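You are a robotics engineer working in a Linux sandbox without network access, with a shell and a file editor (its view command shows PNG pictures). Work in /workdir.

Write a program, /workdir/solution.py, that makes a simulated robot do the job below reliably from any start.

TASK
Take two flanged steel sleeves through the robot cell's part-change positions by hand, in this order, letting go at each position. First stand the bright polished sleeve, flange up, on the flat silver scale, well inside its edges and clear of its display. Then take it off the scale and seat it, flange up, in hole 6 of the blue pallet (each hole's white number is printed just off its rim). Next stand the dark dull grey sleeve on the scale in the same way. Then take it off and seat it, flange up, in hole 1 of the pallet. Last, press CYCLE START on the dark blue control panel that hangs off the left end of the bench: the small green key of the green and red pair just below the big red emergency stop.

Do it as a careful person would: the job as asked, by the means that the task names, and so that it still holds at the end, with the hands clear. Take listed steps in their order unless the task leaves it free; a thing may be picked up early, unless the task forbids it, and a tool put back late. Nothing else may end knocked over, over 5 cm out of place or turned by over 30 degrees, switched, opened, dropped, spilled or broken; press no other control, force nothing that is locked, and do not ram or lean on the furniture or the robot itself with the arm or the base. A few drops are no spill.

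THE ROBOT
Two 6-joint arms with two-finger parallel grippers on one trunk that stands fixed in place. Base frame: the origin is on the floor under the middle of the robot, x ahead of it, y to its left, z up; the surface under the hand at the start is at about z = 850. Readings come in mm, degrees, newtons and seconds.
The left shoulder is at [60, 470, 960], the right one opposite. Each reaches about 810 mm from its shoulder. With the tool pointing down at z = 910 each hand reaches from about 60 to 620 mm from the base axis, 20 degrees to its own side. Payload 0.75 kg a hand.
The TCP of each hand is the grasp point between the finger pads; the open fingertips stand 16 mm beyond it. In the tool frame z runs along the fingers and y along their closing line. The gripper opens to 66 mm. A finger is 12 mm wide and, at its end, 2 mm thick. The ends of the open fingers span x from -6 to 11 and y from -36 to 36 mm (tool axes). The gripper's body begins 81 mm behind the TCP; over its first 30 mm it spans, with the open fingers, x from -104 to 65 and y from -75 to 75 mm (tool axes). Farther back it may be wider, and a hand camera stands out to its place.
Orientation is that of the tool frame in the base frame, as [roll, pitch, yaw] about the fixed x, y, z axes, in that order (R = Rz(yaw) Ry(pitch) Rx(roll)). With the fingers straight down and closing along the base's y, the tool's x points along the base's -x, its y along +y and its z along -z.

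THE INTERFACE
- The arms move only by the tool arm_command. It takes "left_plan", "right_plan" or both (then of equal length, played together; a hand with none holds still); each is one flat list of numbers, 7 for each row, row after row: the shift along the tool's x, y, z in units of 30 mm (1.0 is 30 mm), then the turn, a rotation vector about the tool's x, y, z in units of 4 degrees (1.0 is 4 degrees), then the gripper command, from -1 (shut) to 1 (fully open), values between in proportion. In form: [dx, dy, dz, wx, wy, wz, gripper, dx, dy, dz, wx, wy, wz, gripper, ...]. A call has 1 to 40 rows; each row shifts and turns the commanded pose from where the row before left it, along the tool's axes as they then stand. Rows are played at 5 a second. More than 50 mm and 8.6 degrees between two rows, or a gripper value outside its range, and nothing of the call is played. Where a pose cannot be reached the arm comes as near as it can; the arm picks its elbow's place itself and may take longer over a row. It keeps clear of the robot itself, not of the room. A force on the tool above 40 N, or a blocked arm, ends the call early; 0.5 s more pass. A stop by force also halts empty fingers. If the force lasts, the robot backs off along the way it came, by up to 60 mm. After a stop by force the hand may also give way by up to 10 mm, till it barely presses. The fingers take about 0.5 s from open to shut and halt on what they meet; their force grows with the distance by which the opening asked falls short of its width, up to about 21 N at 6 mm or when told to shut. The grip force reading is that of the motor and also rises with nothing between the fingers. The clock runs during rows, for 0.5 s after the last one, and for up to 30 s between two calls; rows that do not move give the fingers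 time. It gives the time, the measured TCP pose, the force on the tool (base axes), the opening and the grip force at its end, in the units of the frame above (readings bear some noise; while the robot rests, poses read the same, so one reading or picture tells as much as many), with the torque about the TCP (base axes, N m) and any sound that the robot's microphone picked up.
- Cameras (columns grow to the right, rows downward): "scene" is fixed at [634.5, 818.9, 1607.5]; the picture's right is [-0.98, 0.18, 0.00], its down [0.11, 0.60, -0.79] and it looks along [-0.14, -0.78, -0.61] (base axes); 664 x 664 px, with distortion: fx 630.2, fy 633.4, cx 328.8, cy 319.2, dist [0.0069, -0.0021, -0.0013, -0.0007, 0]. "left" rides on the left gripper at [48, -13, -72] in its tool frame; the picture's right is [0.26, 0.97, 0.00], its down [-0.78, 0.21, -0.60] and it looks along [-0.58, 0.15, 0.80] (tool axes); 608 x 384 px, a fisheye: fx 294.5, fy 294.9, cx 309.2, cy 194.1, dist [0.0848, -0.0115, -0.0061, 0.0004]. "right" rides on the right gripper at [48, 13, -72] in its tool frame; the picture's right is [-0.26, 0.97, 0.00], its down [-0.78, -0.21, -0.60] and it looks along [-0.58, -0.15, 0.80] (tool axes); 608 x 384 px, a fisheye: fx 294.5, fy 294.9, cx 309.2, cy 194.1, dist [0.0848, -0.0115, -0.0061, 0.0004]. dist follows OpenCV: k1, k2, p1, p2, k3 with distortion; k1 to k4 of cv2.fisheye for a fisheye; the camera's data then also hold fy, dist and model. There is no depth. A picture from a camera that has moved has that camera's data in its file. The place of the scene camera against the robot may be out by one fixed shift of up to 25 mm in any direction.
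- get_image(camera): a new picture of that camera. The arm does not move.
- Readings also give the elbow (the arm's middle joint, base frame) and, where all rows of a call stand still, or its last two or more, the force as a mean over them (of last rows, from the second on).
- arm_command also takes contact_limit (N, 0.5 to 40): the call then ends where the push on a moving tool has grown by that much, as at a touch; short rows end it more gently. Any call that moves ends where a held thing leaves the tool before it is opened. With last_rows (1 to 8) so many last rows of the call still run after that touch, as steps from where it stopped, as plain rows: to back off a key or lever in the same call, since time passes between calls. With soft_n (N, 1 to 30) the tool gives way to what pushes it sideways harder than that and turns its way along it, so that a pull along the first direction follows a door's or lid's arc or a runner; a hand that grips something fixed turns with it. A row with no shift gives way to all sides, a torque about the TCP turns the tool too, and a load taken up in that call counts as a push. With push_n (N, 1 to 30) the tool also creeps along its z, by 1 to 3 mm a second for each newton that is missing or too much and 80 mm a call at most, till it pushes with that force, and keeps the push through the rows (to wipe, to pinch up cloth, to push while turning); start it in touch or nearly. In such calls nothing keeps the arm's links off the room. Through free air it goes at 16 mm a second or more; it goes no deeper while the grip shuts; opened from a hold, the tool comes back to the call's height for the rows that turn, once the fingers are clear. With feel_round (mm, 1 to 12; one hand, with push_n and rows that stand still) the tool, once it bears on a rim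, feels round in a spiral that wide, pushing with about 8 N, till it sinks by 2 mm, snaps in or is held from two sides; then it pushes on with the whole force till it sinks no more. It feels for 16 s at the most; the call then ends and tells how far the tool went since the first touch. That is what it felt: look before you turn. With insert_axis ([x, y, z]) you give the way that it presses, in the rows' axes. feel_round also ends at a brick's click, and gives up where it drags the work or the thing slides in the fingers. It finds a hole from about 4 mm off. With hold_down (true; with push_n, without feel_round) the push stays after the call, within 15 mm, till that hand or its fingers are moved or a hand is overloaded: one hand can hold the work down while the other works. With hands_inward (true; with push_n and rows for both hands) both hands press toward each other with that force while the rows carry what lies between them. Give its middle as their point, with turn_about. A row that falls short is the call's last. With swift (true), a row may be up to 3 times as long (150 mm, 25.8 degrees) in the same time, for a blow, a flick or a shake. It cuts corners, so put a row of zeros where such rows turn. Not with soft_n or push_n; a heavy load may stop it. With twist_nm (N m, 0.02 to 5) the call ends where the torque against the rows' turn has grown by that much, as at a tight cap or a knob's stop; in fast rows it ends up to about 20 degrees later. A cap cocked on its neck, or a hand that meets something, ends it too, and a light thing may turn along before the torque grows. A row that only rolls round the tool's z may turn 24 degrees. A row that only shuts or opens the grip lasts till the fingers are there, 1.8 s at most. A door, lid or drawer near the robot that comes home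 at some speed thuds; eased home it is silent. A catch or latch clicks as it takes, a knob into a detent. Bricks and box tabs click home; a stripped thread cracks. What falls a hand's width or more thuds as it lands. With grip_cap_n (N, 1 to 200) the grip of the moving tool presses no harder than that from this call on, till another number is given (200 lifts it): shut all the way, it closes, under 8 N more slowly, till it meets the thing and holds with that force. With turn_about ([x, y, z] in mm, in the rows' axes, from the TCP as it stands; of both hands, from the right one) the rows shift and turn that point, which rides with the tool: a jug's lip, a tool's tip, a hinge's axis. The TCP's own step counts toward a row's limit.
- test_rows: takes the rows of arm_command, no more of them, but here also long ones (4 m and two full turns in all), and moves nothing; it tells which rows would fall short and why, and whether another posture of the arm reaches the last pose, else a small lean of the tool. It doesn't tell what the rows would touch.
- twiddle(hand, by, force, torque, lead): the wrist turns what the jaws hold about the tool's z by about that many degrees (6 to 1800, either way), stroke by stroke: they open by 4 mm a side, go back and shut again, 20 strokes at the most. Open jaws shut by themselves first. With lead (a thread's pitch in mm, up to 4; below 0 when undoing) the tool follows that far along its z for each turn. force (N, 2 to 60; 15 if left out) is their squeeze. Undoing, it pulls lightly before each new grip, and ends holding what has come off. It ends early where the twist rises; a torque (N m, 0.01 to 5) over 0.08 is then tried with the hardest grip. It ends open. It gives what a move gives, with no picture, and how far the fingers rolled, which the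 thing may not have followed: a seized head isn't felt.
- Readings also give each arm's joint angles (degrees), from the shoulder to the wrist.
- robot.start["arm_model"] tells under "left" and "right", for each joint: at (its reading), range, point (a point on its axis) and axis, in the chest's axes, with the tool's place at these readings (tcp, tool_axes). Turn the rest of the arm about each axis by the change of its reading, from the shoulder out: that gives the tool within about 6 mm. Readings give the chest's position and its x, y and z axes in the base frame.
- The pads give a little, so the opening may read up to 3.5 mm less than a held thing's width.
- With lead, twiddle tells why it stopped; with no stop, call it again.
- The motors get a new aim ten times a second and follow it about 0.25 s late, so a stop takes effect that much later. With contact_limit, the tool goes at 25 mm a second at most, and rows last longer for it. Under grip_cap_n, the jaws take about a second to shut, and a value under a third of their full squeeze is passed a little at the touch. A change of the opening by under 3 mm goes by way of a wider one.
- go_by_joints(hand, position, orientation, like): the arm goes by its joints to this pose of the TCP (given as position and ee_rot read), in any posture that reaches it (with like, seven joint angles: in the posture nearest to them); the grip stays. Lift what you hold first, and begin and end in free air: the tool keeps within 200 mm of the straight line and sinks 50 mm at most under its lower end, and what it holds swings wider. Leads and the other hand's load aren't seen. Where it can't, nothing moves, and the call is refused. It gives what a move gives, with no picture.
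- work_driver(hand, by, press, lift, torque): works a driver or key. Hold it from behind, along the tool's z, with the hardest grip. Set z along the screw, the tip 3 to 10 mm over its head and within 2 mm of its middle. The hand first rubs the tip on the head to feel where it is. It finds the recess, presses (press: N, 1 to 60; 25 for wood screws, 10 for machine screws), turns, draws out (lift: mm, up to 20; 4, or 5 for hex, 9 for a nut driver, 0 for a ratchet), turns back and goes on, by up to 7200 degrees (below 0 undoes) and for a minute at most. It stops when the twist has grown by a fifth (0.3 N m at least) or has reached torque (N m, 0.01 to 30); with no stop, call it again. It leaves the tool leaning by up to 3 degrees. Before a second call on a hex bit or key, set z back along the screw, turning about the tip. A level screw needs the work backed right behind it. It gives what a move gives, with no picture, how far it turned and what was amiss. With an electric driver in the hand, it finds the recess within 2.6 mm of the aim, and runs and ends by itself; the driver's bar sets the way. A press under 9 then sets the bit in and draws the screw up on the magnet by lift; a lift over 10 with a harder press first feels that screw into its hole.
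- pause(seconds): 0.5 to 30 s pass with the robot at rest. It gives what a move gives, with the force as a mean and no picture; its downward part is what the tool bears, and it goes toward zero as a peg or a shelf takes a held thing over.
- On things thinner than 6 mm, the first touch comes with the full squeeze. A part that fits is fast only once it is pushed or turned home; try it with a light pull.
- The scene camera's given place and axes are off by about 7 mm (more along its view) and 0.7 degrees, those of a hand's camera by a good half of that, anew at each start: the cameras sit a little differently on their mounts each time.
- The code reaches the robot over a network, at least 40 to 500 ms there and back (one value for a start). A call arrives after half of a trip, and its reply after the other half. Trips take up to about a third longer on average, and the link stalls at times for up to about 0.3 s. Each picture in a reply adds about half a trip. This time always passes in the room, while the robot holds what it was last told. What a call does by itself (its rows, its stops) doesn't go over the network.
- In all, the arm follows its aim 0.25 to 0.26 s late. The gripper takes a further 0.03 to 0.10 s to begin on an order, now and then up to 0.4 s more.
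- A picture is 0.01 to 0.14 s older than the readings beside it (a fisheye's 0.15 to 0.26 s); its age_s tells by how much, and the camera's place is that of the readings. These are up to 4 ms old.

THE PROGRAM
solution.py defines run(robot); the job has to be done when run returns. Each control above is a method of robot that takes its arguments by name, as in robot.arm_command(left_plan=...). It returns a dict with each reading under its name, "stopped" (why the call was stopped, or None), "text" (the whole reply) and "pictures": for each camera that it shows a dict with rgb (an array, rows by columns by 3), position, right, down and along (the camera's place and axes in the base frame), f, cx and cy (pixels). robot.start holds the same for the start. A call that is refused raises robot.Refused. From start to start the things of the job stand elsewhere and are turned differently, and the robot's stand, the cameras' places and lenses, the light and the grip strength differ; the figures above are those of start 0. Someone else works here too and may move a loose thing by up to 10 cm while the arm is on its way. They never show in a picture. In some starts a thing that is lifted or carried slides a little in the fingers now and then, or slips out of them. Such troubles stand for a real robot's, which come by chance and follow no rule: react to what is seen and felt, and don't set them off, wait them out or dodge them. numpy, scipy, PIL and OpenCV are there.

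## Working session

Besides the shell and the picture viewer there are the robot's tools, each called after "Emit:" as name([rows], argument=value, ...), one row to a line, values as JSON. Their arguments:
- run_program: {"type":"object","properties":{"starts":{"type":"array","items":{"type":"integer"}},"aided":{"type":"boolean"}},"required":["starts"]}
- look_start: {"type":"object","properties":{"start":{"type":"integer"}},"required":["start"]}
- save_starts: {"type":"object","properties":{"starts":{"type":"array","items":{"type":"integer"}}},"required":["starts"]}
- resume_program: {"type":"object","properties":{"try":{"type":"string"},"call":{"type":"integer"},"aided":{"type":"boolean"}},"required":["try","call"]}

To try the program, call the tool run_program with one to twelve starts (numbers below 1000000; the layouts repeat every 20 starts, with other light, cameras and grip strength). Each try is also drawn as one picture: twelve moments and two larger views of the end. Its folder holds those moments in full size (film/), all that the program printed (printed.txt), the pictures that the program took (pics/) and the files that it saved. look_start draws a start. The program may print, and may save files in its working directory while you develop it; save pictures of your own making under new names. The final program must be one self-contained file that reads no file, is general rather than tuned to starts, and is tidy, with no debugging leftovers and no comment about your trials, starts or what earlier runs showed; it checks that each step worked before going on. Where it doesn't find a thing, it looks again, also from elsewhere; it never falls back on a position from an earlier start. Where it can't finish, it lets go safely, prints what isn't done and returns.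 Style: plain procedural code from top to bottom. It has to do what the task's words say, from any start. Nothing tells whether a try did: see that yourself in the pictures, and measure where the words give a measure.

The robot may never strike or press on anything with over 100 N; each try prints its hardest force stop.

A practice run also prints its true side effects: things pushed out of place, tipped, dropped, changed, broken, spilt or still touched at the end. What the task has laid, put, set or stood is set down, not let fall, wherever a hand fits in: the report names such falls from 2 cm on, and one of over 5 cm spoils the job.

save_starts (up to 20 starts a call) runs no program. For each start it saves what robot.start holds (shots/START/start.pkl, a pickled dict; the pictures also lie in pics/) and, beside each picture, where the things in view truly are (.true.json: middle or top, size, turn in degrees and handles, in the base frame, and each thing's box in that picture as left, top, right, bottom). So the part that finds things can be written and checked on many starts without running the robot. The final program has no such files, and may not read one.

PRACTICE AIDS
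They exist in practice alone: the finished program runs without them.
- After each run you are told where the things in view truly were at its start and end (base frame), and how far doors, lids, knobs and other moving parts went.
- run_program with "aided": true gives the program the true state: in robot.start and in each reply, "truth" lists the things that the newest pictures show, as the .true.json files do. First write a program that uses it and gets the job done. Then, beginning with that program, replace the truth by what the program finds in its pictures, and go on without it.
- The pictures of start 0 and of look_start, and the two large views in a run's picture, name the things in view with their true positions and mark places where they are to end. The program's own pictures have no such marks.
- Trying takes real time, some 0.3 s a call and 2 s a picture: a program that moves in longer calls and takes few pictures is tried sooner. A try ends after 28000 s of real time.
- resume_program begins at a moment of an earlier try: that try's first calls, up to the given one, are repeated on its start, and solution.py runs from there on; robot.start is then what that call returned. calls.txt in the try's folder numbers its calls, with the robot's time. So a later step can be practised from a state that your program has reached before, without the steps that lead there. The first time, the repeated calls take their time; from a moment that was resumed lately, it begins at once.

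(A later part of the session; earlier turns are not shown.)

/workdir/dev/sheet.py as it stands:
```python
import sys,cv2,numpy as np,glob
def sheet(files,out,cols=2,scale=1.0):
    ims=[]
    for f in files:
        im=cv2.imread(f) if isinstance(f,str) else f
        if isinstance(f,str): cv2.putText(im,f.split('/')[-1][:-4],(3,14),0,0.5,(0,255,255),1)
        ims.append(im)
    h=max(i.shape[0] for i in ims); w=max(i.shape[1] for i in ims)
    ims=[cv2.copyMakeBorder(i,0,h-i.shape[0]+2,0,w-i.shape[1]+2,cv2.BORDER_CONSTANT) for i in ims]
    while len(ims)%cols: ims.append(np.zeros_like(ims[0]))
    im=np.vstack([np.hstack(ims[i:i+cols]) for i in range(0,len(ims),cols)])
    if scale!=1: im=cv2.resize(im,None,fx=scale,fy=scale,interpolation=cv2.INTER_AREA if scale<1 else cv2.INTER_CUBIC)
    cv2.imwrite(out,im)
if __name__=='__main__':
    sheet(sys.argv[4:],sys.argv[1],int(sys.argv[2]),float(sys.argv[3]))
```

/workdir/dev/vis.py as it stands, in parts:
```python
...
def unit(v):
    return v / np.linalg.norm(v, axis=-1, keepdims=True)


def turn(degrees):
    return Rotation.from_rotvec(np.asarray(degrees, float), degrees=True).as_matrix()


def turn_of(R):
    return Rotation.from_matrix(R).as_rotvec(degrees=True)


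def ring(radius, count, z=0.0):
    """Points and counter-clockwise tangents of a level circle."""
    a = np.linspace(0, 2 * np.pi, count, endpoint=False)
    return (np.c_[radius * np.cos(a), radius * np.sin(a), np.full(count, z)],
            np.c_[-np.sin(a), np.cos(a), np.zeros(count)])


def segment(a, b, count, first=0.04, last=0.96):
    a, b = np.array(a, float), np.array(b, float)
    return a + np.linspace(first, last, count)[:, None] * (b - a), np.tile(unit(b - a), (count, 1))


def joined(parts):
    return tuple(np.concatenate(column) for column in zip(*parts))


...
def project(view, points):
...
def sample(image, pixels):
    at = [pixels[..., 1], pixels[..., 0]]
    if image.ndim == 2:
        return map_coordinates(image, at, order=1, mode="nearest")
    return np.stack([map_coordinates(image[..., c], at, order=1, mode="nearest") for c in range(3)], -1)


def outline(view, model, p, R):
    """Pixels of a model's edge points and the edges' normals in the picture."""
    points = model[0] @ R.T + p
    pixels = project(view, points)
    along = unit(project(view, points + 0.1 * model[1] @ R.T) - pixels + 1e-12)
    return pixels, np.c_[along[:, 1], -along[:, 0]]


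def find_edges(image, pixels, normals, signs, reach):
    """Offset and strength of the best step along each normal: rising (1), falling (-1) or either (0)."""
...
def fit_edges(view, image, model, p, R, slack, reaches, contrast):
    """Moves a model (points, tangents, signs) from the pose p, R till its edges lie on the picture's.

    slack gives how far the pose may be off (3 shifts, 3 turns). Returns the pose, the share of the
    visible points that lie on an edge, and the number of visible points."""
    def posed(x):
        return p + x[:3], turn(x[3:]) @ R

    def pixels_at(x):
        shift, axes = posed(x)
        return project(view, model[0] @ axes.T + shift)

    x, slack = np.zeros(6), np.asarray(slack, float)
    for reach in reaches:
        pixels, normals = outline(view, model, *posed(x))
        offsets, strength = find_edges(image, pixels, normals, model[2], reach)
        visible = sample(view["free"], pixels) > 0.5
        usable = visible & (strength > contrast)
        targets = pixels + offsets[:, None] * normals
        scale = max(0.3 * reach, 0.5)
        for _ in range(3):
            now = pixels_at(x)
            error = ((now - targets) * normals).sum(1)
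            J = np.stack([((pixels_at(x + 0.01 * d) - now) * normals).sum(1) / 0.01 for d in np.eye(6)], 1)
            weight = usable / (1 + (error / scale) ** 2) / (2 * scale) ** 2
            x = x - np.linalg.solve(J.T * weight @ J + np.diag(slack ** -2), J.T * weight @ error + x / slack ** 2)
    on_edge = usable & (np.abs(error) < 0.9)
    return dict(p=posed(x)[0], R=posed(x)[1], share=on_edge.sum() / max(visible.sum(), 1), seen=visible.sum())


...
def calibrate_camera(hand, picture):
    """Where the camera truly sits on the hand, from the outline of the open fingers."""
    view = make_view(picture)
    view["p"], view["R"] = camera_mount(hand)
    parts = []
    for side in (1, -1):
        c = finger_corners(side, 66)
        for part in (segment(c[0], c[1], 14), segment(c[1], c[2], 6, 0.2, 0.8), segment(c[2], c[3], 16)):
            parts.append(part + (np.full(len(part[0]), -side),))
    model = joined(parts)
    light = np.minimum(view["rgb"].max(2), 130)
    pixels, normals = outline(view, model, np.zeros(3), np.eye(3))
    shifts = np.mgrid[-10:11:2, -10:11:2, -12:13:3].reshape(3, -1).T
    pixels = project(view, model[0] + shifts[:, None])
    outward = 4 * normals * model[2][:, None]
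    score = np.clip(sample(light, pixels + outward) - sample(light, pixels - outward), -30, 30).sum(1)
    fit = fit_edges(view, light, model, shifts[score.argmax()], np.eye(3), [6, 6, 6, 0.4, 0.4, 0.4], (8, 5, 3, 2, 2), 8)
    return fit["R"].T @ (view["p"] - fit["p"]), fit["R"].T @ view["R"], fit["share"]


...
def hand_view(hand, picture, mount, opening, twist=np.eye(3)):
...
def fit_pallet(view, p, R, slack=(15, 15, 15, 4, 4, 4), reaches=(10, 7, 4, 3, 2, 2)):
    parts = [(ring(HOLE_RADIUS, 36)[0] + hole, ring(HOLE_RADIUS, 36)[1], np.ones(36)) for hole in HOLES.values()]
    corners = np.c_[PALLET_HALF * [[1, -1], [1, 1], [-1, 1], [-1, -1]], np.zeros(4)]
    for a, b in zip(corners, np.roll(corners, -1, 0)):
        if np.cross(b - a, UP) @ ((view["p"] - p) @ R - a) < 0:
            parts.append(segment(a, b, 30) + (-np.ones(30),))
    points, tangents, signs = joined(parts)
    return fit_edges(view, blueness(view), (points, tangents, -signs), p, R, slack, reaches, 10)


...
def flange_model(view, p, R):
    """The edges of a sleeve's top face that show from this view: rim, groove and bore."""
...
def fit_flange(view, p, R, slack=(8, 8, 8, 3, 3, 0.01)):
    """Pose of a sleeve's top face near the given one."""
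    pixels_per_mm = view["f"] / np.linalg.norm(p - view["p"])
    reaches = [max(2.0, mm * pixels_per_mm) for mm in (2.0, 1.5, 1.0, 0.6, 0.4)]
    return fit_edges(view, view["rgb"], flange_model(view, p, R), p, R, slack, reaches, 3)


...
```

Emit:
run_program(starts=[0], aided=true)

```text
start 0: the program ran to its end; ended at 149 s after 105 calls; force stops 0; side effects: none; picture: runs/004_start0/film.png
truly, at the start (base frame, mm): polished sleeve middle [483.0, 124.0, 881.0], turned -126.0 degrees; bench scale pan top [379.0, -190.0, 868.0], turned -90.0 degrees; pallet nest 6 top [311.0, -38.0, 858.0], turned -90.0 degrees; dull sleeve middle [627.0, 99.0, 881.0], turned -159.0 degrees; pallet nest 1 top [391.0, 118.0, 858.0], turned -90.0 degrees; cycle start key middle [830.0, 374.0, 1118.0], slid to -0.0 (shut 0.0, open 2.0); bench scale tare button middle [275.0, -245.0, 869.0], slid to -0.0 (shut 0.0, open 2.0); path clear button middle [590.0, -488.0, 916.0], slid to -0.0 (shut 0.0, open 4.0); path selector middle [605.0, -435.0, 919.0], turned to 40.0 degrees (shut 0.0, open 120.0); fixture key middle [537.0, -240.0, 941.0], turned -90.0 degrees; touch pad five middle [585.0, -340.0, 911.0], slid to -0.0 (shut 0.0, open 5.0); plain spare fixture key middle [521.0, -240.0, 909.0], turned to 0.0 degrees (shut 0.0, open 80.0); bench scale middle [361.0, -190.0, 859.0], turned -90.0 degrees
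truly, at the end (base frame, mm): polished sleeve middle [379.0, 126.0, 897.0], turned -141.0 degrees; bench scale pan top [379.0, -190.0, 868.0], turned -90.0 degrees; pallet nest 6 top [311.0, -38.0, 858.0], turned -90.0 degrees; dull sleeve middle [628.0, 98.0, 881.0], turned -159.0 degrees; pallet nest 1 top [391.0, 118.0, 858.0], turned -90.0 degrees; cycle start key middle [830.0, 374.0, 1118.0], slid to -0.0 (shut 0.0, open 2.0); parts pallet middle [351.0, 40.0, 865.0], turned -90.0 degrees; bench scale tare button middle [275.0, -245.0, 869.0], slid to -0.0 (shut 0.0, open 2.0); touch pad one middle [595.0, -140.0, 921.0], slid to -0.0 (shut 0.0, open 5.0); bench scale middle [361.0, -190.0, 859.0], turned -90.0 degrees; path clear button middle [590.0, -488.0, 916.0], slid to -0.0 (shut 0.0, open 4.0); path selector middle [605.0, -435.0, 919.0], turned to 40.0 degrees (shut 0.0, open 120.0); fixture key middle [537.0, -240.0, 941.0], turned -90.0 degrees; touch pad five middle [585.0, -340.0, 911.0], slid to -0.0 (shut 0.0, open 5.0); fixture key switch middle [551.0, -240.0, 941.0], turned to -0.0 degrees (shut 0.0, open 90.0); plain spare fixture key middle [521.0, -240.0, 909.0], turned to 0.0 degrees (shut 0.0, open 80.0)
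truly, parts that move: cycle start key slides from 0 (shut) to 2 (open) mm: -0 at the start, -0 to -0 on the way, -0 at the end; bench scale tare button slides from 0 (shut) to 2 (open) mm: -0 at the start, -0 to -0 on the way, -0 at the end; path clear button slides from 0 (shut) to 4 (open) mm: -0 at the start, -0 to -0 on the way, -0 at the end; path selector turns from 0 (shut) to 120 (open) degrees: 40 at the start, 40 to 40 on the way, 40 at the end; touch pad five slides from 0 (shut) to 5 (open) mm: -0 at the start, -0 to -0 on the way, -0 at the end; plain spare fixture key turns from 0 (shut) to 80 (open) degrees: 0 at the start, 0 to 0 on the way, 0 at the end; touch pad one slides from 0 (shut) to 5 (open) mm: -0 at the start, -0 to -0 on the way, -0 at the end; fixture key switch turns from 0 (shut) to 90 (open) degrees: -0 at the start, -0 to -0 on the way, -0 at the end
t p [483.3 127.1 908.1] p-aim [ -0.5   1.5 -11.9] open 57.3 F [ 8.7 -8.  -0.9]
held 0.45871559633027525 [-1.9 -1.7  0. ] [-1.1 -0.7 -1.2]
Nonelift p [481.1 128.9 908.1] p-aim [ -2.7   3.3 -21.9] open 57.4 F [ -2.1   2.5 -10.5]
Nonelift p [479.1 130.3 909.9] p-aim [ -4.7   4.7 -30.1] open 57.4 F [ -1.4   1.2 -13. ]
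Nonelift p [479.8 129.6 916.2] p-aim [ -4.    4.  -33.8] open 57.4 F [  0.1  -0.3 -15.5]
Nonelift p [480.4 129.2 926.3] p-aim [ -3.4   3.6 -33.7] open 57.4 F [ -0.2   0.9 -15. ]
Nonelift p [480.7 129.1 937. ] p-aim [ -3.1   3.5 -33. ] open 57.4 F [  2.2  -2.6 -13.4]
held 0.43119266055045874 [-1.5 -1.7 -0.1] [-1.2 -0.5 -0.8]
side p [435.9 158.1 973.2] p-aim [ -0.1   0.4 -22.9] open 57.3 F [ 16.6 -13.5  -2.8]
above p [394.  120.1 974.4] p-aim [  1.7   3.5 -21.7] open 57.2 F [ 12.7 -11.4  -4.7]
hover p [392.2 116.6 952.8] p-aim [ -1.8   5.8 -13.5] open 57.2 F [-7.1  8.9 -9.8]
held 0.42201834862385323 [-3.  -3.  -7.3] [-1.  -0.5 -1. ] pallet 0.75 156 [354.9  43.9 877.1] [ 0.8 -0.7  0.4]
d [ -0.6   8.9 -13.6]
hover p [391.  124.4 954.7] p-aim [ -2.4   4.6 -23.1] open 57.2 F [ -2.2  -0.2 -12.4]
Nonedown p [391.5 122.9 955.8] p-aim [ -1.9   3.1 -17. ] open 57.2 F [ 5.1 -5.8 -4.9]
Nonedown p [392.6 122.2 955.7] p-aim [ -0.8   2.4 -12.1] open 57.2 F [ 8.  -7.7 -1.2]
Nonedown p [392.9 121.8 954. ] p-aim [-0.5  2.  -8.8] open 57.2 F [ 6.  -5.5  0.7]
Nonedown p [392.3 122.7 950.6] p-aim [-1.1  2.9 -7.2] open 57.2 F [ 3.9 -4.8  0.8]
Nonedown p [392.6 122.  949.9] p-aim [-0.8  2.2 -2.9] open 57.2 F [ 2.7 -2.5  1.9]
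Nonedown p [392.4 122.4 945.5] p-aim [-1.   2.6 -2.3] open 57.2 F [ 1.5 -1.1  2.8]
Nonedown p [392.4 122.3 941.2] p-aim [-1.   2.5 -1.6] open 57.2 F [ 0.  -1.6  2. ]
Nonedown p [392.7 122.4 937.4] p-aim [-0.7  2.6 -0.4] open 57.2 F [ 2.  -1.8  5.1]
Nonedown p [394.5 120.5 937.4] p-aim [1.1 0.7 4.6] open 57.8 F [ 4.2 -3.3 10.2]
Nonedown p [395.3 119.5 937.4] p-aim [ 1.9 -0.3  9.6] open 57.8 F [ 2.6 -3.8 15.7]
Nonedown p [396.5 118.4 937.6] p-aim [ 3.1 -1.4 14.8] open 57.8 F [ 2.7 -2.  18.6]
Nonedown p [397.1 117.4 937.5] p-aim [ 3.7 -2.4 19.7] open 57.8 F [ 1.7 -1.5 21.1]
Nonedown p [397.6 116.9 936.6] p-aim [ 4.2 -2.9 23.8] open 57.8 F [ 0.7 -0.5 23. ]
Nonedown p [395.3 118.2 922.9] p-aim [ 1.9 -1.6 15.1] open 53.4 F [ 3.3 -3.  16.5]
held 0.1111111111111111 [-4.7 -4.5 -7.7] [ 0.2 -2.  -2. ]
open p [393.3 120.6 911.9] p-aim [-0.1  0.8  4.1] open 65.7 F [-2.3  0.5  2.6]
back p [376.2 138.  967.1] p-aim [ -2.7   2.8 -16. ] open 65.7 F [-1.   0.4 -9.3]
```

```bash
cd /workdir; grep -v '^None\(down\|lift\)' runs/004_start0/printed.txt | head -24 | cut -c1-150; ls runs/004_start0/pics/*.png | xargs -n1 basename | tr '\n' ' '; F=($(ls runs/004_start0/pics/*_left.png)); python3 dev/sheet.py dev/z.png 3 0.8 ${F[2]} ${F[3]} ${F[6]} ${F[13]} ${F[14]} ${F[15]} ${F[16]} ${F[17]} ${F[18]} ${F[19]} ${F[20]} ${F[21]}
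```

```text
pallet 0.9621212121212122 [350.2  43.8 879.4] [ 0.6  0.6 -3. ]
dull sleeve rings 0.67 share 0.57 [624.2 107.2 915. ] [ 1.2 -1.2 -0. ] tool [22.4  5.7 94.2]
at 35 p [606.7 119.5 938.8] p-aim [-1.6  1.1 -3.8] open 66.1 F [-20.   12.3  -3.6]
dull sleeve rings 0.75 share 0.57 [625.1 104.7 911.5] [ 0.7 -1.9  0. ] tool [-1.2 -2.9 36.5]
at 0 p [625.2 104.5 905.6] p-aim [-0.9 -0.4 -8.8] open 66.1 F [11.  -7.9  2.7]
dull sleeve rings 0.53 share 0.43 [630.4 100.6 908.2] [ 1.4  0.3 -0. ] tool [-7.3 -0.8  2.3]
at 0 p [631.8 100.  905.6] p-aim [ 0.1  2.8 -4.1] open 66.1 F [-14.8   8.9  -0.3]
None
shut p [631.5  99.5 905.4] p-aim [-0.2  2.3 -4.3] open 56.5 F [-12.8   7.6   0.7]
held 0.42201834862385323 [1.1 1.7 0. ] [ 2.4 -1.6 -8.1]
held 0.4166666666666667 [ 2.2  3.  -0.2] [ 2.3 -1.3 -7.9]
held 0.47126436781609193 [ 2.3  4.8 -0. ] [ 13.3  -6.5 -24.8]
open p [634.1  98.5 891.6] p-aim [2.4 1.3 1.9] open 66.1 F [ 2.4 -1.   3.8]
back p [605.8 115.7 932.7] p-aim [  1.    0.9 -25.3] open 66.1 F [ 20.8 -13.3  -2.4]
polished sleeve rings 0.79 share 0.54 [482.6 130.8 914. ] [-0.6 -1.9  0. ] tool [10.   2.3 91. ]
at 35 p [473.1 139.  942.3] p-aim [-0.  -0.1  3.3] open 66.1 F [ 1.9 -2.9  7.7]
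polished sleeve rings 0.76 share 0.54 [481.8 129.5 912.1] [-0.1 -2.   0. ] tool [ 1.  -2.3 32.8]
at 0 p [482.3 128.3 907.2] p-aim [ -0.8   1.8 -11.6] open 66.1 F [-3.4  2.6 -5.1]
polished sleeve rings 0.65 share 0.55 [481.5 128.6 911.4] [-0.  -2.1 -0. ] tool [-1.4 -0.5 -4.1]
at 0 p [482.6 127.  907.9] p-aim [ -1.2   1.4 -12.1] open 66.1 F [12.  -8.5 -0.2]
None
shut p [483.3 127.1 908.1] p-aim [ -0.5   1.5 -11.9] open 57.3 F [ 8.7 -8.  -0.9]
held 0.45871559633027525 [-1.9 -1.7  0. ] [-1.1 -0.7 -1.2]
held 0.43119266055045874 [-1.5 -1.7 -0.1] [-1.2 -0.5 -0.8]
000_left.png 000_right.png 000_scene.png 003_left.png 005_left.png 010_left.png 018_left.png 026_left.png 033_left.png 051_left.png 054_left.png 056_left.png 060_left.png 064_left.png 072_left.png 076_left.png 083_left.png 086_left.png 088_left.png 096_left.png 105_left.png 122_left.png 124_left.png 127_left.png 
```

View /workdir/dev/z.png

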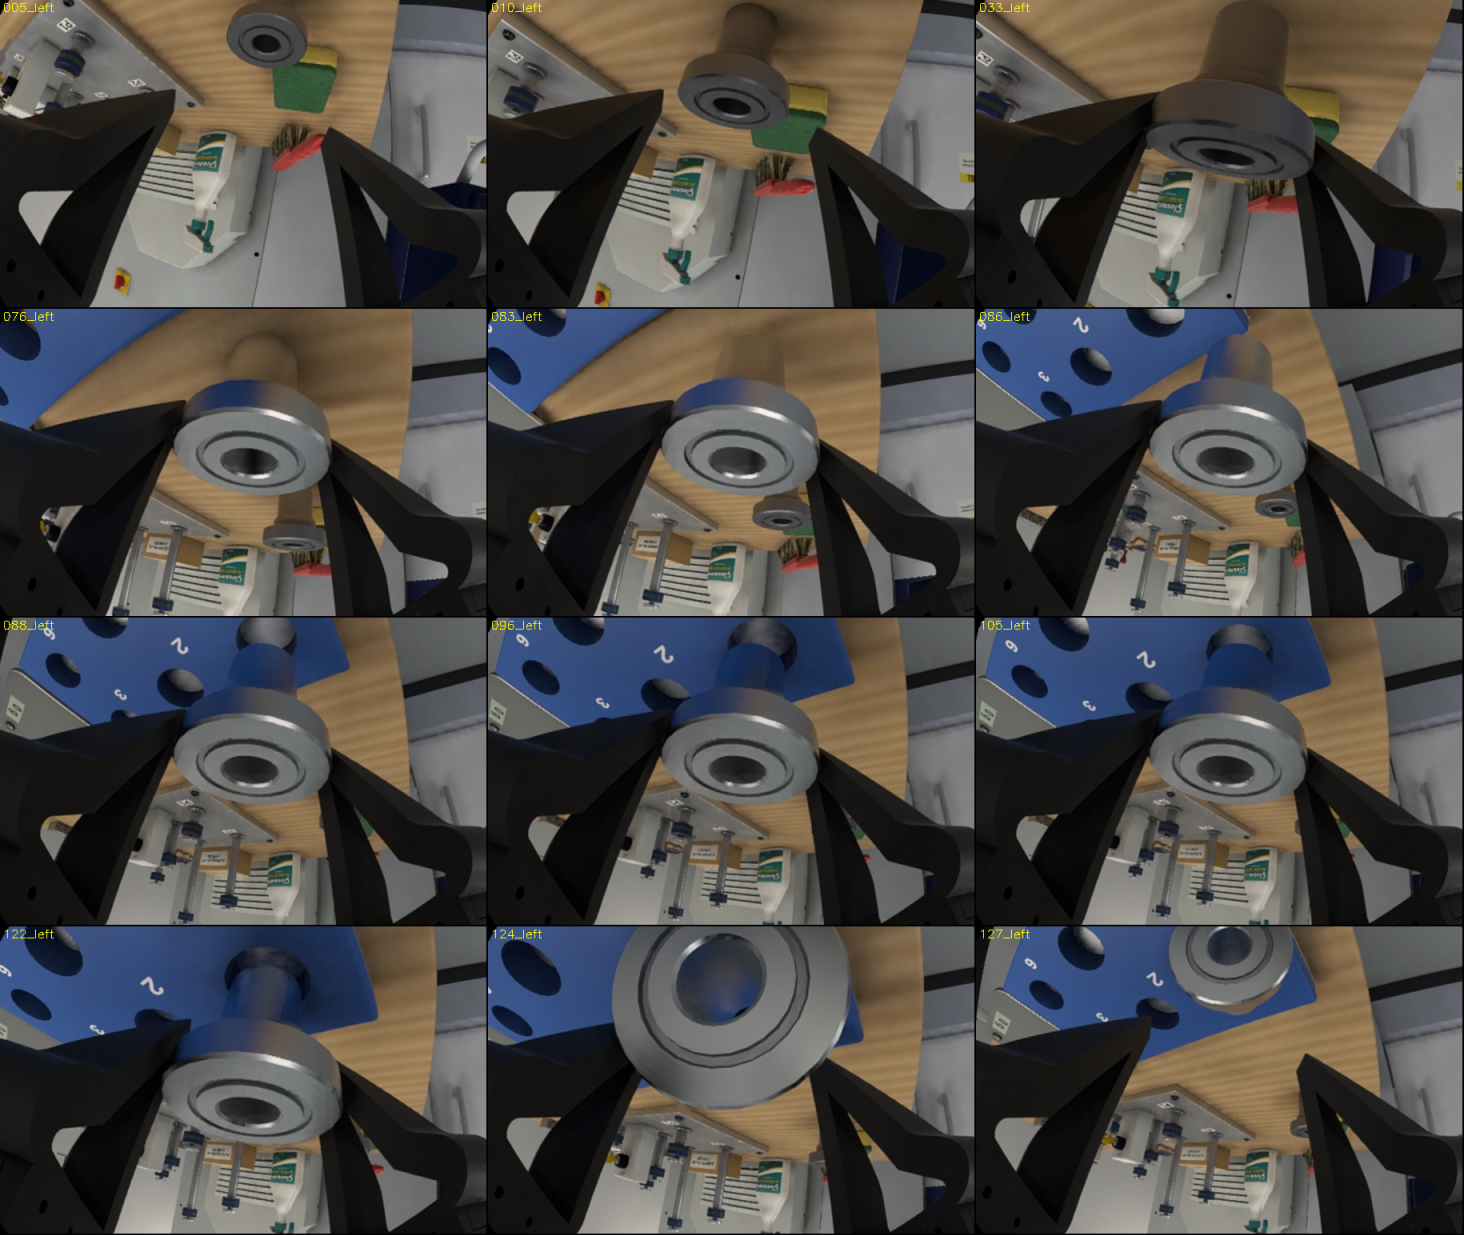

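```bash
cd /workdir; cat > dev/ld.py <<'E'
import json,cv2,numpy as np,glob,pickle
def pic(path):
    d=json.load(open(path[:-4]+'.json')); d={k:(np.array(v) if isinstance(v,list) else v) for k,v in d.items()}
    d['rgb']=cv2.imread(path)[:,:,::-1].copy(); return d
def draw(im,uv,col,s=1,closed=True):
    cv2.polylines(im,[np.round(((uv+0.5)*s-0.5)*16).astype(np.int32)],closed,col,1,cv2.LINE_AA,4)
def dots(im,uv,col,s=1):
    for u in uv: cv2.circle(im,tuple(np.round(((u+0.5)*s-0.5)*16).astype(int).tolist()),16,col,-1,cv2.LINE_AA,4)
def big(p,s,gamma=0.7):
    return cv2.resize((255*(p['rgb'][:,:,::-1]/255.)**gamma).astype(np.uint8),None,fx=s,fy=s,interpolation=cv2.INTER_CUBIC)
np.set_printoptions(suppress=True,linewidth=200,precision=1)
E
cat > dev/t10.py <<'E'
import sys; sys.path.insert(0,'dev')
from vis import *; from ld import *; from sheet import sheet
D='runs/004_start0/pics/'; M=calibrate_camera('left',pic(D+'000_left.png')); tw=turn([0.6,0.6,-3.]).T; out=[]
for n,top in (('076',[482,128,912]),('033',[630,101,912])):
    p=pic(D+n+'_left.png'); v=hand_view('left',p,M,57,tw); f=fit_flange(v,np.array(top,float),np.eye(3)); f=fit_flange(v,f['p'],f['R']); print(f['p'],turn_of(f['R']),f['share'])
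    S=3; im=big(p,S); dots(im,outline(v,flange_model(v,f['p'],f['R']),f['p'],f['R'])[0],(0,0,255),S)
    for r,z in ((29,-12),(17.5,-62),(17.5,-22)): dots(im,project(v,ring(r,48,z)[0]@f['R'].T+f['p']),(0,255,0),S)
    out.append(im[0:250*S,195*S:440*S])
sheet(out,'dev/z.png',2)
E
python3 dev/t10.py
```

```text
[481.5 128.3 911.1] [-0.  -2.2 -0. ] 0.5321100917431193
[636.3  99.1 913.5] [2.1 4.  0. ] 0.1588785046728972
```

View /workdir/dev/z.png

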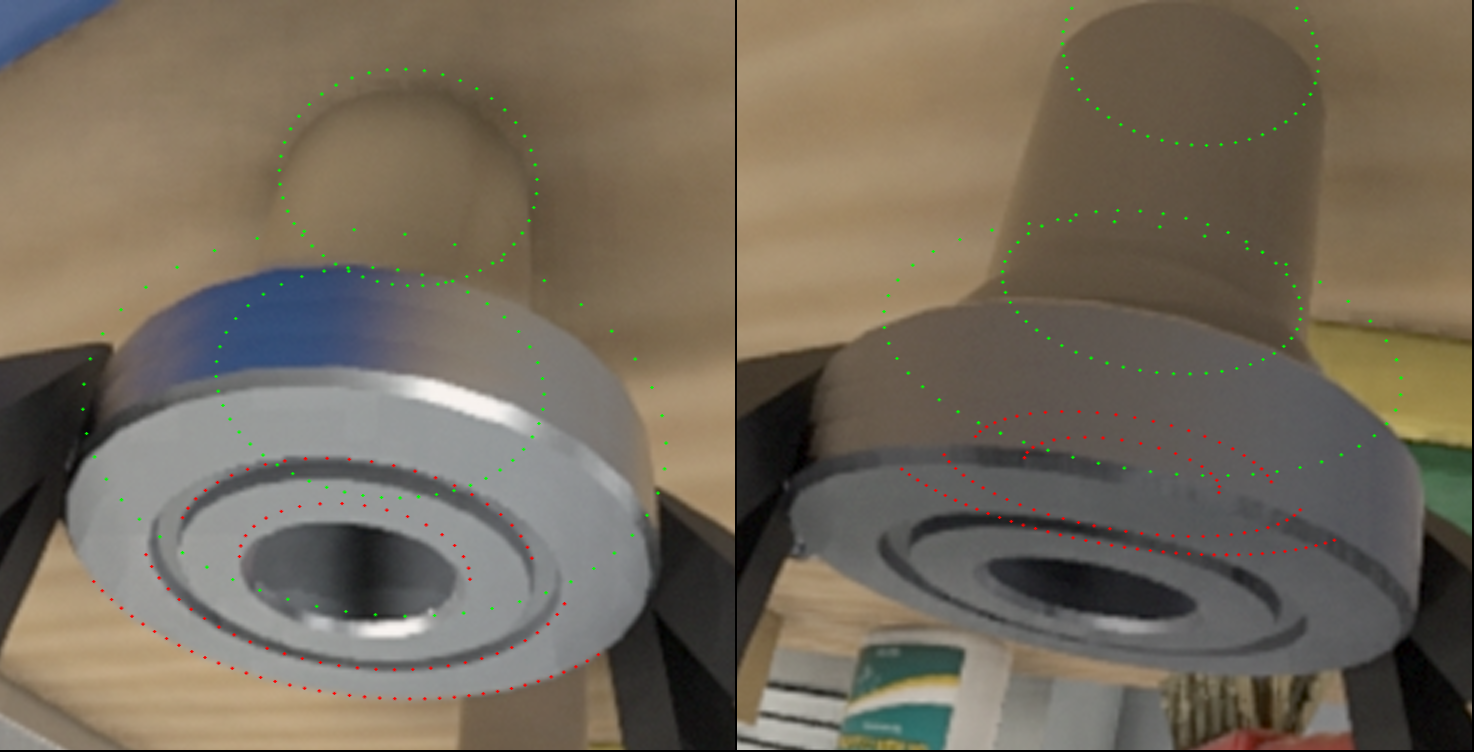

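```bash
cd /workdir; python3 - <<'E'
s=open('dev/vis.py').read()
s=s.replace("np.c_[along[:, 1], -along[:, 0]]","np.c_[-along[:, 1], along[:, 0]]").replace("np.full(len(part[0]), -side)","np.full(len(part[0]), side)").replace("(points, tangents, -signs)","(points, tangents, signs)")
open('dev/vis.py','w').write(s)
E
cat > dev/t11.py <<'E'
import sys; sys.path.insert(0,'dev')
from vis import *; from ld import *; from sheet import sheet
from scipy.optimize import least_squares
np.set_printoptions(precision=2)
D='runs/004_start0/pics/'; M=calibrate_camera('left',pic(D+'000_left.png')); tw=turn([0.6,0.6,-3.]).T; out=[]
# q: rim lip r, chamfer depth, flange bottom depth, groove outer, groove inner, bore lip, bore r, bore chamfer depth
q=np.array([28,1.0,10.5,20,17,11,10,1.0])
def model(q,v,p,R,ref=None):
    t=(v['p']-p)@R; parts=[]
    for k,(r,z,n,sg,a,b) in enumerate(((q[0],0,96,0,-1,-.5),(q[0],0,96,0,.5,1),(29,-q[1],96,0,.5,1),(29,-q[2],96,0,.6,1),(q[3],0,60,1,-1,-.3),(q[3],0,60,1,.6,1),(q[4],0,60,-1,.4,1),(q[4],0,60,-1,-1,-.6),(q[5],0,36,1,.3,1),(q[5],0,36,0,-1,-.3))):
        P,T=ring(r,n,z); fa=P@unit(t*[1,1,0])/r; kp=(fa>=a)&(fa<=b); parts.append((P[kp],T[kp],np.full(kp.sum(),sg),np.full(kp.sum(),k)))
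    a0=np.arctan2(t[1],t[0]); da=np.arccos(29/np.hypot(*t[:2]))
    for s in (1,-1):
        x,y=29*np.cos(a0+s*da),29*np.sin(a0+s*da); P,T=segment([x,y,-2],[x,y,-9],6); parts.append((P,T,np.zeros(6),np.full(6,10)))
    return joined(parts)
V=[]
L=[(D+n,t,o) for n,t,o in (('010',[625,104,912],66),('018',[625,104,912],66),('026',[625,104,912],66),('033',[625,104,912],57),('064',[482,128,912],66),('072',[482,128,912],66),('076',[482,128,912],57),('060',[482,128,912],66))]
L+=[('runs/002_start0/pics/'+n,t,66) for n,t in (('009',[483,128,912]),('011',[483,128,912]),('014',[483,128,912]),('016',[483,128,912]),('019',[626,104,912]))]
for n,top,o in L:
    v=hand_view('left',pic(n+'_left.png'),M,66,tw); top=np.array(top,float)
    F=[fit_edges(v,v['rgb'],model(q,v,top,np.eye(3))[:3],top+[a,b,c],np.eye(3),[8,8,8,2,2,.01],(7,5,3,2,2),3) for a in (-4,0,4) for b in (-4,0,4) for c in (-3,-1,1,3)]
    f=max(F,key=lambda f:f['share']); V.append([v,f['p'],f['R'],f['p'].copy(),f['R'].copy()])
for reach in (2.5,2,1.5,1.5):
    TG=[]
    for v,p,R,p0,R0 in V:
        m=model(q,v,p0,R0); u,n=outline(v,m,p,R); o,w=find_edges(v['rgb'],u,n,m[2],reach); TG.append((u+o[:,None]*n,n,(w>5)&(sample(v['free'],u)>.5),m[3]))
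    def res(z):
        r=[]
        for i,(v,p,R,p0,R0) in enumerate(V):
            x=z[8+5*i:13+5*i]; u=project(v,model(z[:8],v,p0,R0)[0]@(turn([*x[3:],0])@R).T+p+x[:3]); r.append(((u-TG[i][0])*TG[i][1]).sum(1)*TG[i][2])
        return np.r_[np.concatenate(r),(z[:8]-q)*.1]
    z=least_squares(res,np.r_[q,np.zeros(5*len(V))],loss='cauchy',f_scale=.4,max_nfev=12).x; q=z[:8]; e=res(z)[:-8]
    for i in range(len(V)): x=z[8+5*i:13+5*i]; V[i][1]=V[i][1]+x[:3]; V[i][2]=turn([*x[3:],0])@V[i][2]
    print(q)
k=np.concatenate([t[3] for t in TG]); ok=np.concatenate([t[2] for t in TG])
print([(j,round(float((ok&(abs(e)<.6))[k==j].mean()),2)) for j in range(11)])
for (v,p,R,_,_),l in zip(V,L):
    print(l[0][-3:],p,turn_of(R)[:2],v['tool_R'].T@(p-v['tool_p']))
    if l[0][-3:] in ('076','033'):
        S=3; im=big(pic(l[0]+'_left.png'),S); dots(im,project(v,model(q,v,p,R)[0]@R.T+p),(0,0,255),S)
        for r,z in ((17.5,-60),(16,-62),(17.5,-22)): dots(im,project(v,ring(r,48,z)[0]@R.T+p),(0,255,0),S)
        out.append(im[0:250*S,195*S:440*S])
sheet(out,'dev/z.png',2)
E
python3 dev/t11.py
```

```text
[27.97  1.01 11.8  19.88 17.05 10.87 10.    1.  ]
[27.96  1.   12.08 19.88 17.05 10.87 10.    1.  ]
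[27.97  1.01 12.1  19.88 17.05 10.89 10.    1.  ]
[27.96  1.01 12.11 19.88 17.05 10.89 10.    1.  ]
[(0, 0.9), (1, 0.75), (2, 0.84), (3, 0.67), (4, 0.92), (5, 0.74), (6, 0.91), (7, 0.68), (8, 0.86), (9, 0.66), (10, 0.63)]
010 [630.57 101.96 909.72] [ 1.18 -0.89] [-4.74 -2.26 41.74]
018 [629.56 100.87 909.99] [ 1.25 -0.91] [-7.77 -1.04  0.39]
026 [629.74 100.98 910.03] [ 1.25 -0.9 ] [-1.79 -0.26 -4.83]
033 [630.71 100.24 915.53] [ 0.22 -1.78] [4.4  0.61 8.84]
064 [485.58 127.17 909.93] [ 0.61 -0.82] [-2.02 -1.78 36.67]
072 [485.26 126.51 910.32] [ 0.62 -0.76] [-4.81  0.22 -1.37]
076 [485.21 126.3  910.11] [ 0.65 -0.87] [-2.97  0.17 -1.09]
060 [486.8  128.13 909.82] [ 0.47 -0.78] [ 7.17  2.89 96.87]
009 [486.28 127.19 911.4 ] [ 0.26 -0.1 ] [-14.73  -0.36  83.33]
011 [485.96 126.53 910.56] [ 0.18 -0.12] [ 3.15  2.29 44.39]
014 [485.82 127.52 910.01] [ 0.53 -1.08] [13.32  2.88 26.05]
016 [486.29 127.85 909.4 ] [ 1.22 -1.24] [26.29  4.47 29.08]
019 [632.65 102.87 910.53] [ 1.27 -1.09] [19.99  6.62 84.21]
```

View /workdir/dev/z.png

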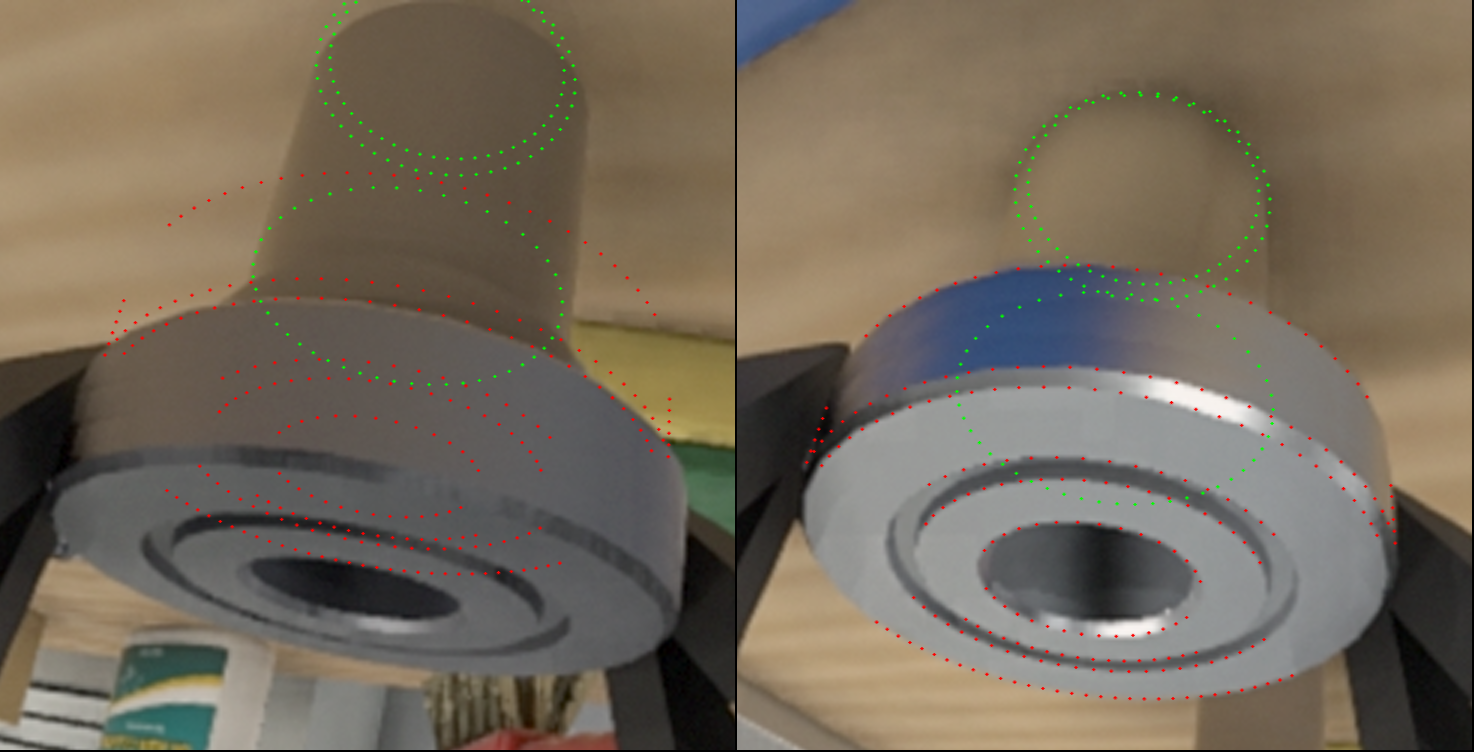

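```bash
cd /workdir && ls -la . dev runs && wc -l dev/*.py
```

```text
.:
total 56
drwxr-xr-x  7 agent agent  4096 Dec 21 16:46 .
drwxr-xr-x 22 root  root   4096 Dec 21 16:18 ..
drwxr-xr-x  2 agent agent  4096 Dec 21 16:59 dev
drwxr-xr-x  2 agent agent  4096 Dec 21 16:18 pics
drwxr-xr-x  8 agent agent  4096 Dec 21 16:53 runs
drwxr-xr-x 22 agent agent  4096 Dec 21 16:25 shots
-rw-r--r--  1 agent agent 21024 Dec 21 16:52 solution.py
drwxr-xr-x  3 agent agent  4096 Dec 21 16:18 start0

dev:
total 17124
drwxr-xr-x 2 agent agent    4096 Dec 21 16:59 .
drwxr-xr-x 7 agent agent    4096 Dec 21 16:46 ..
-rw-r--r-- 1 agent agent    2799 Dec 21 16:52 exp1.py
-rw-r--r-- 1 agent agent    2217 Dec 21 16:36 fing.pkl
-rw-r--r-- 1 agent agent    4120 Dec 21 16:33 fing.py
-rw-r--r-- 1 agent agent    4372 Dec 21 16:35 fing2.py
-rw-r--r-- 1 agent agent    1876 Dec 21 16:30 geo.py
-rw-r--r-- 1 agent agent   36810 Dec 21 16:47 kin.pkl
-rw-r--r-- 1 agent agent     554 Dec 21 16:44 kin.py
-rw-r--r-- 1 agent agent     706 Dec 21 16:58 ld.py
-rw-r--r-- 1 agent agent 2405277 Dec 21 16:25 m0.png
-rw-r--r-- 1 agent agent 2415489 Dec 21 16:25 m1.png
-rw-r--r-- 1 agent agent 2336492 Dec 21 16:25 m2.png
-rw-r--r-- 1 agent agent 1482651 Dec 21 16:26 m2s.png
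-rw-r--r-- 1 agent agent 2419325 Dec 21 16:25 m3.png
-rw-r--r-- 1 agent agent 1540984 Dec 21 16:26 m3s.png
-rw-r--r-- 1 agent agent 2367558 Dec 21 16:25 m4.png
-rw-r--r-- 1 agent agent 1490656 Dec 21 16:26 m4s.png
-rw-r--r-- 1 agent agent     347 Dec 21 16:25 mont.py
-rw-r--r-- 1 agent agent    3633 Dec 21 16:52 mot.py
-rw-r--r-- 1 agent agent     815 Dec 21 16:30 sheet.py
-rw-r--r-- 1 agent agent     551 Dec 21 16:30 t1.py
-rw-r--r-- 1 agent agent     725 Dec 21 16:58 t10.py
-rw-r--r-- 1 agent agent    3172 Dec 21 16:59 t11.py
-rw-r--r-- 1 agent agent     739 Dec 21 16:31 t2.py
-rw-r--r-- 1 agent agent     632 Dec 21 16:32 t3.py
-rw-r--r-- 1 agent agent     613 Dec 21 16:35 t4.py
-rw-r--r-- 1 agent agent    3262 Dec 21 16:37 t5.py
-rw-r--r-- 1 agent agent     615 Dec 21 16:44 t6.py
-rw-r--r-- 1 agent agent    1540 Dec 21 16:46 t7.py
-rw-r--r-- 1 agent agent     808 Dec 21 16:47 t8.py
-rw-r--r-- 1 agent agent    1297 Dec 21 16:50 t9.py
-rw-r--r-- 1 agent agent     832 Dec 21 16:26 tr.py
-rw-r--r-- 1 agent agent   14590 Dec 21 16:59 vis.py
-rw-r--r-- 1 agent agent  897907 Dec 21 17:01 z.png

runs:
total 32
drwxr-xr-x 8 agent agent 4096 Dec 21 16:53 .
drwxr-xr-x 7 agent agent 4096 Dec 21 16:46 ..
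drwxr-xr-x 4 agent agent 4096 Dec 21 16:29 002_start0
drwxr-xr-x 4 agent agent 4096 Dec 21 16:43 003_start0
drwxr-xr-x 4 agent agent 4096 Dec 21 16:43 003_start3
drwxr-xr-x 4 agent agent 4096 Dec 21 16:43 003_start5
drwxr-xr-x 4 agent agent 4096 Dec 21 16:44 003_start9
drwxr-xr-x 4 agent agent 4096 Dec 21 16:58 004_start0
   41 dev/exp1.py
   72 dev/fing.py
   74 dev/fing2.py
   36 dev/geo.py
   13 dev/kin.py
   11 dev/ld.py
    5 dev/mont.py
   93 dev/mot.py
   15 dev/sheet.py
   13 dev/t1.py
    9 dev/t10.py
   43 dev/t11.py
   15 dev/t2.py
   11 dev/t3.py
   11 dev/t4.py
   51 dev/t5.py
   11 dev/t6.py
   22 dev/t7.py
   13 dev/t8.py
   20 dev/t9.py
   12 dev/tr.py
  319 dev/vis.py
  910 total
```

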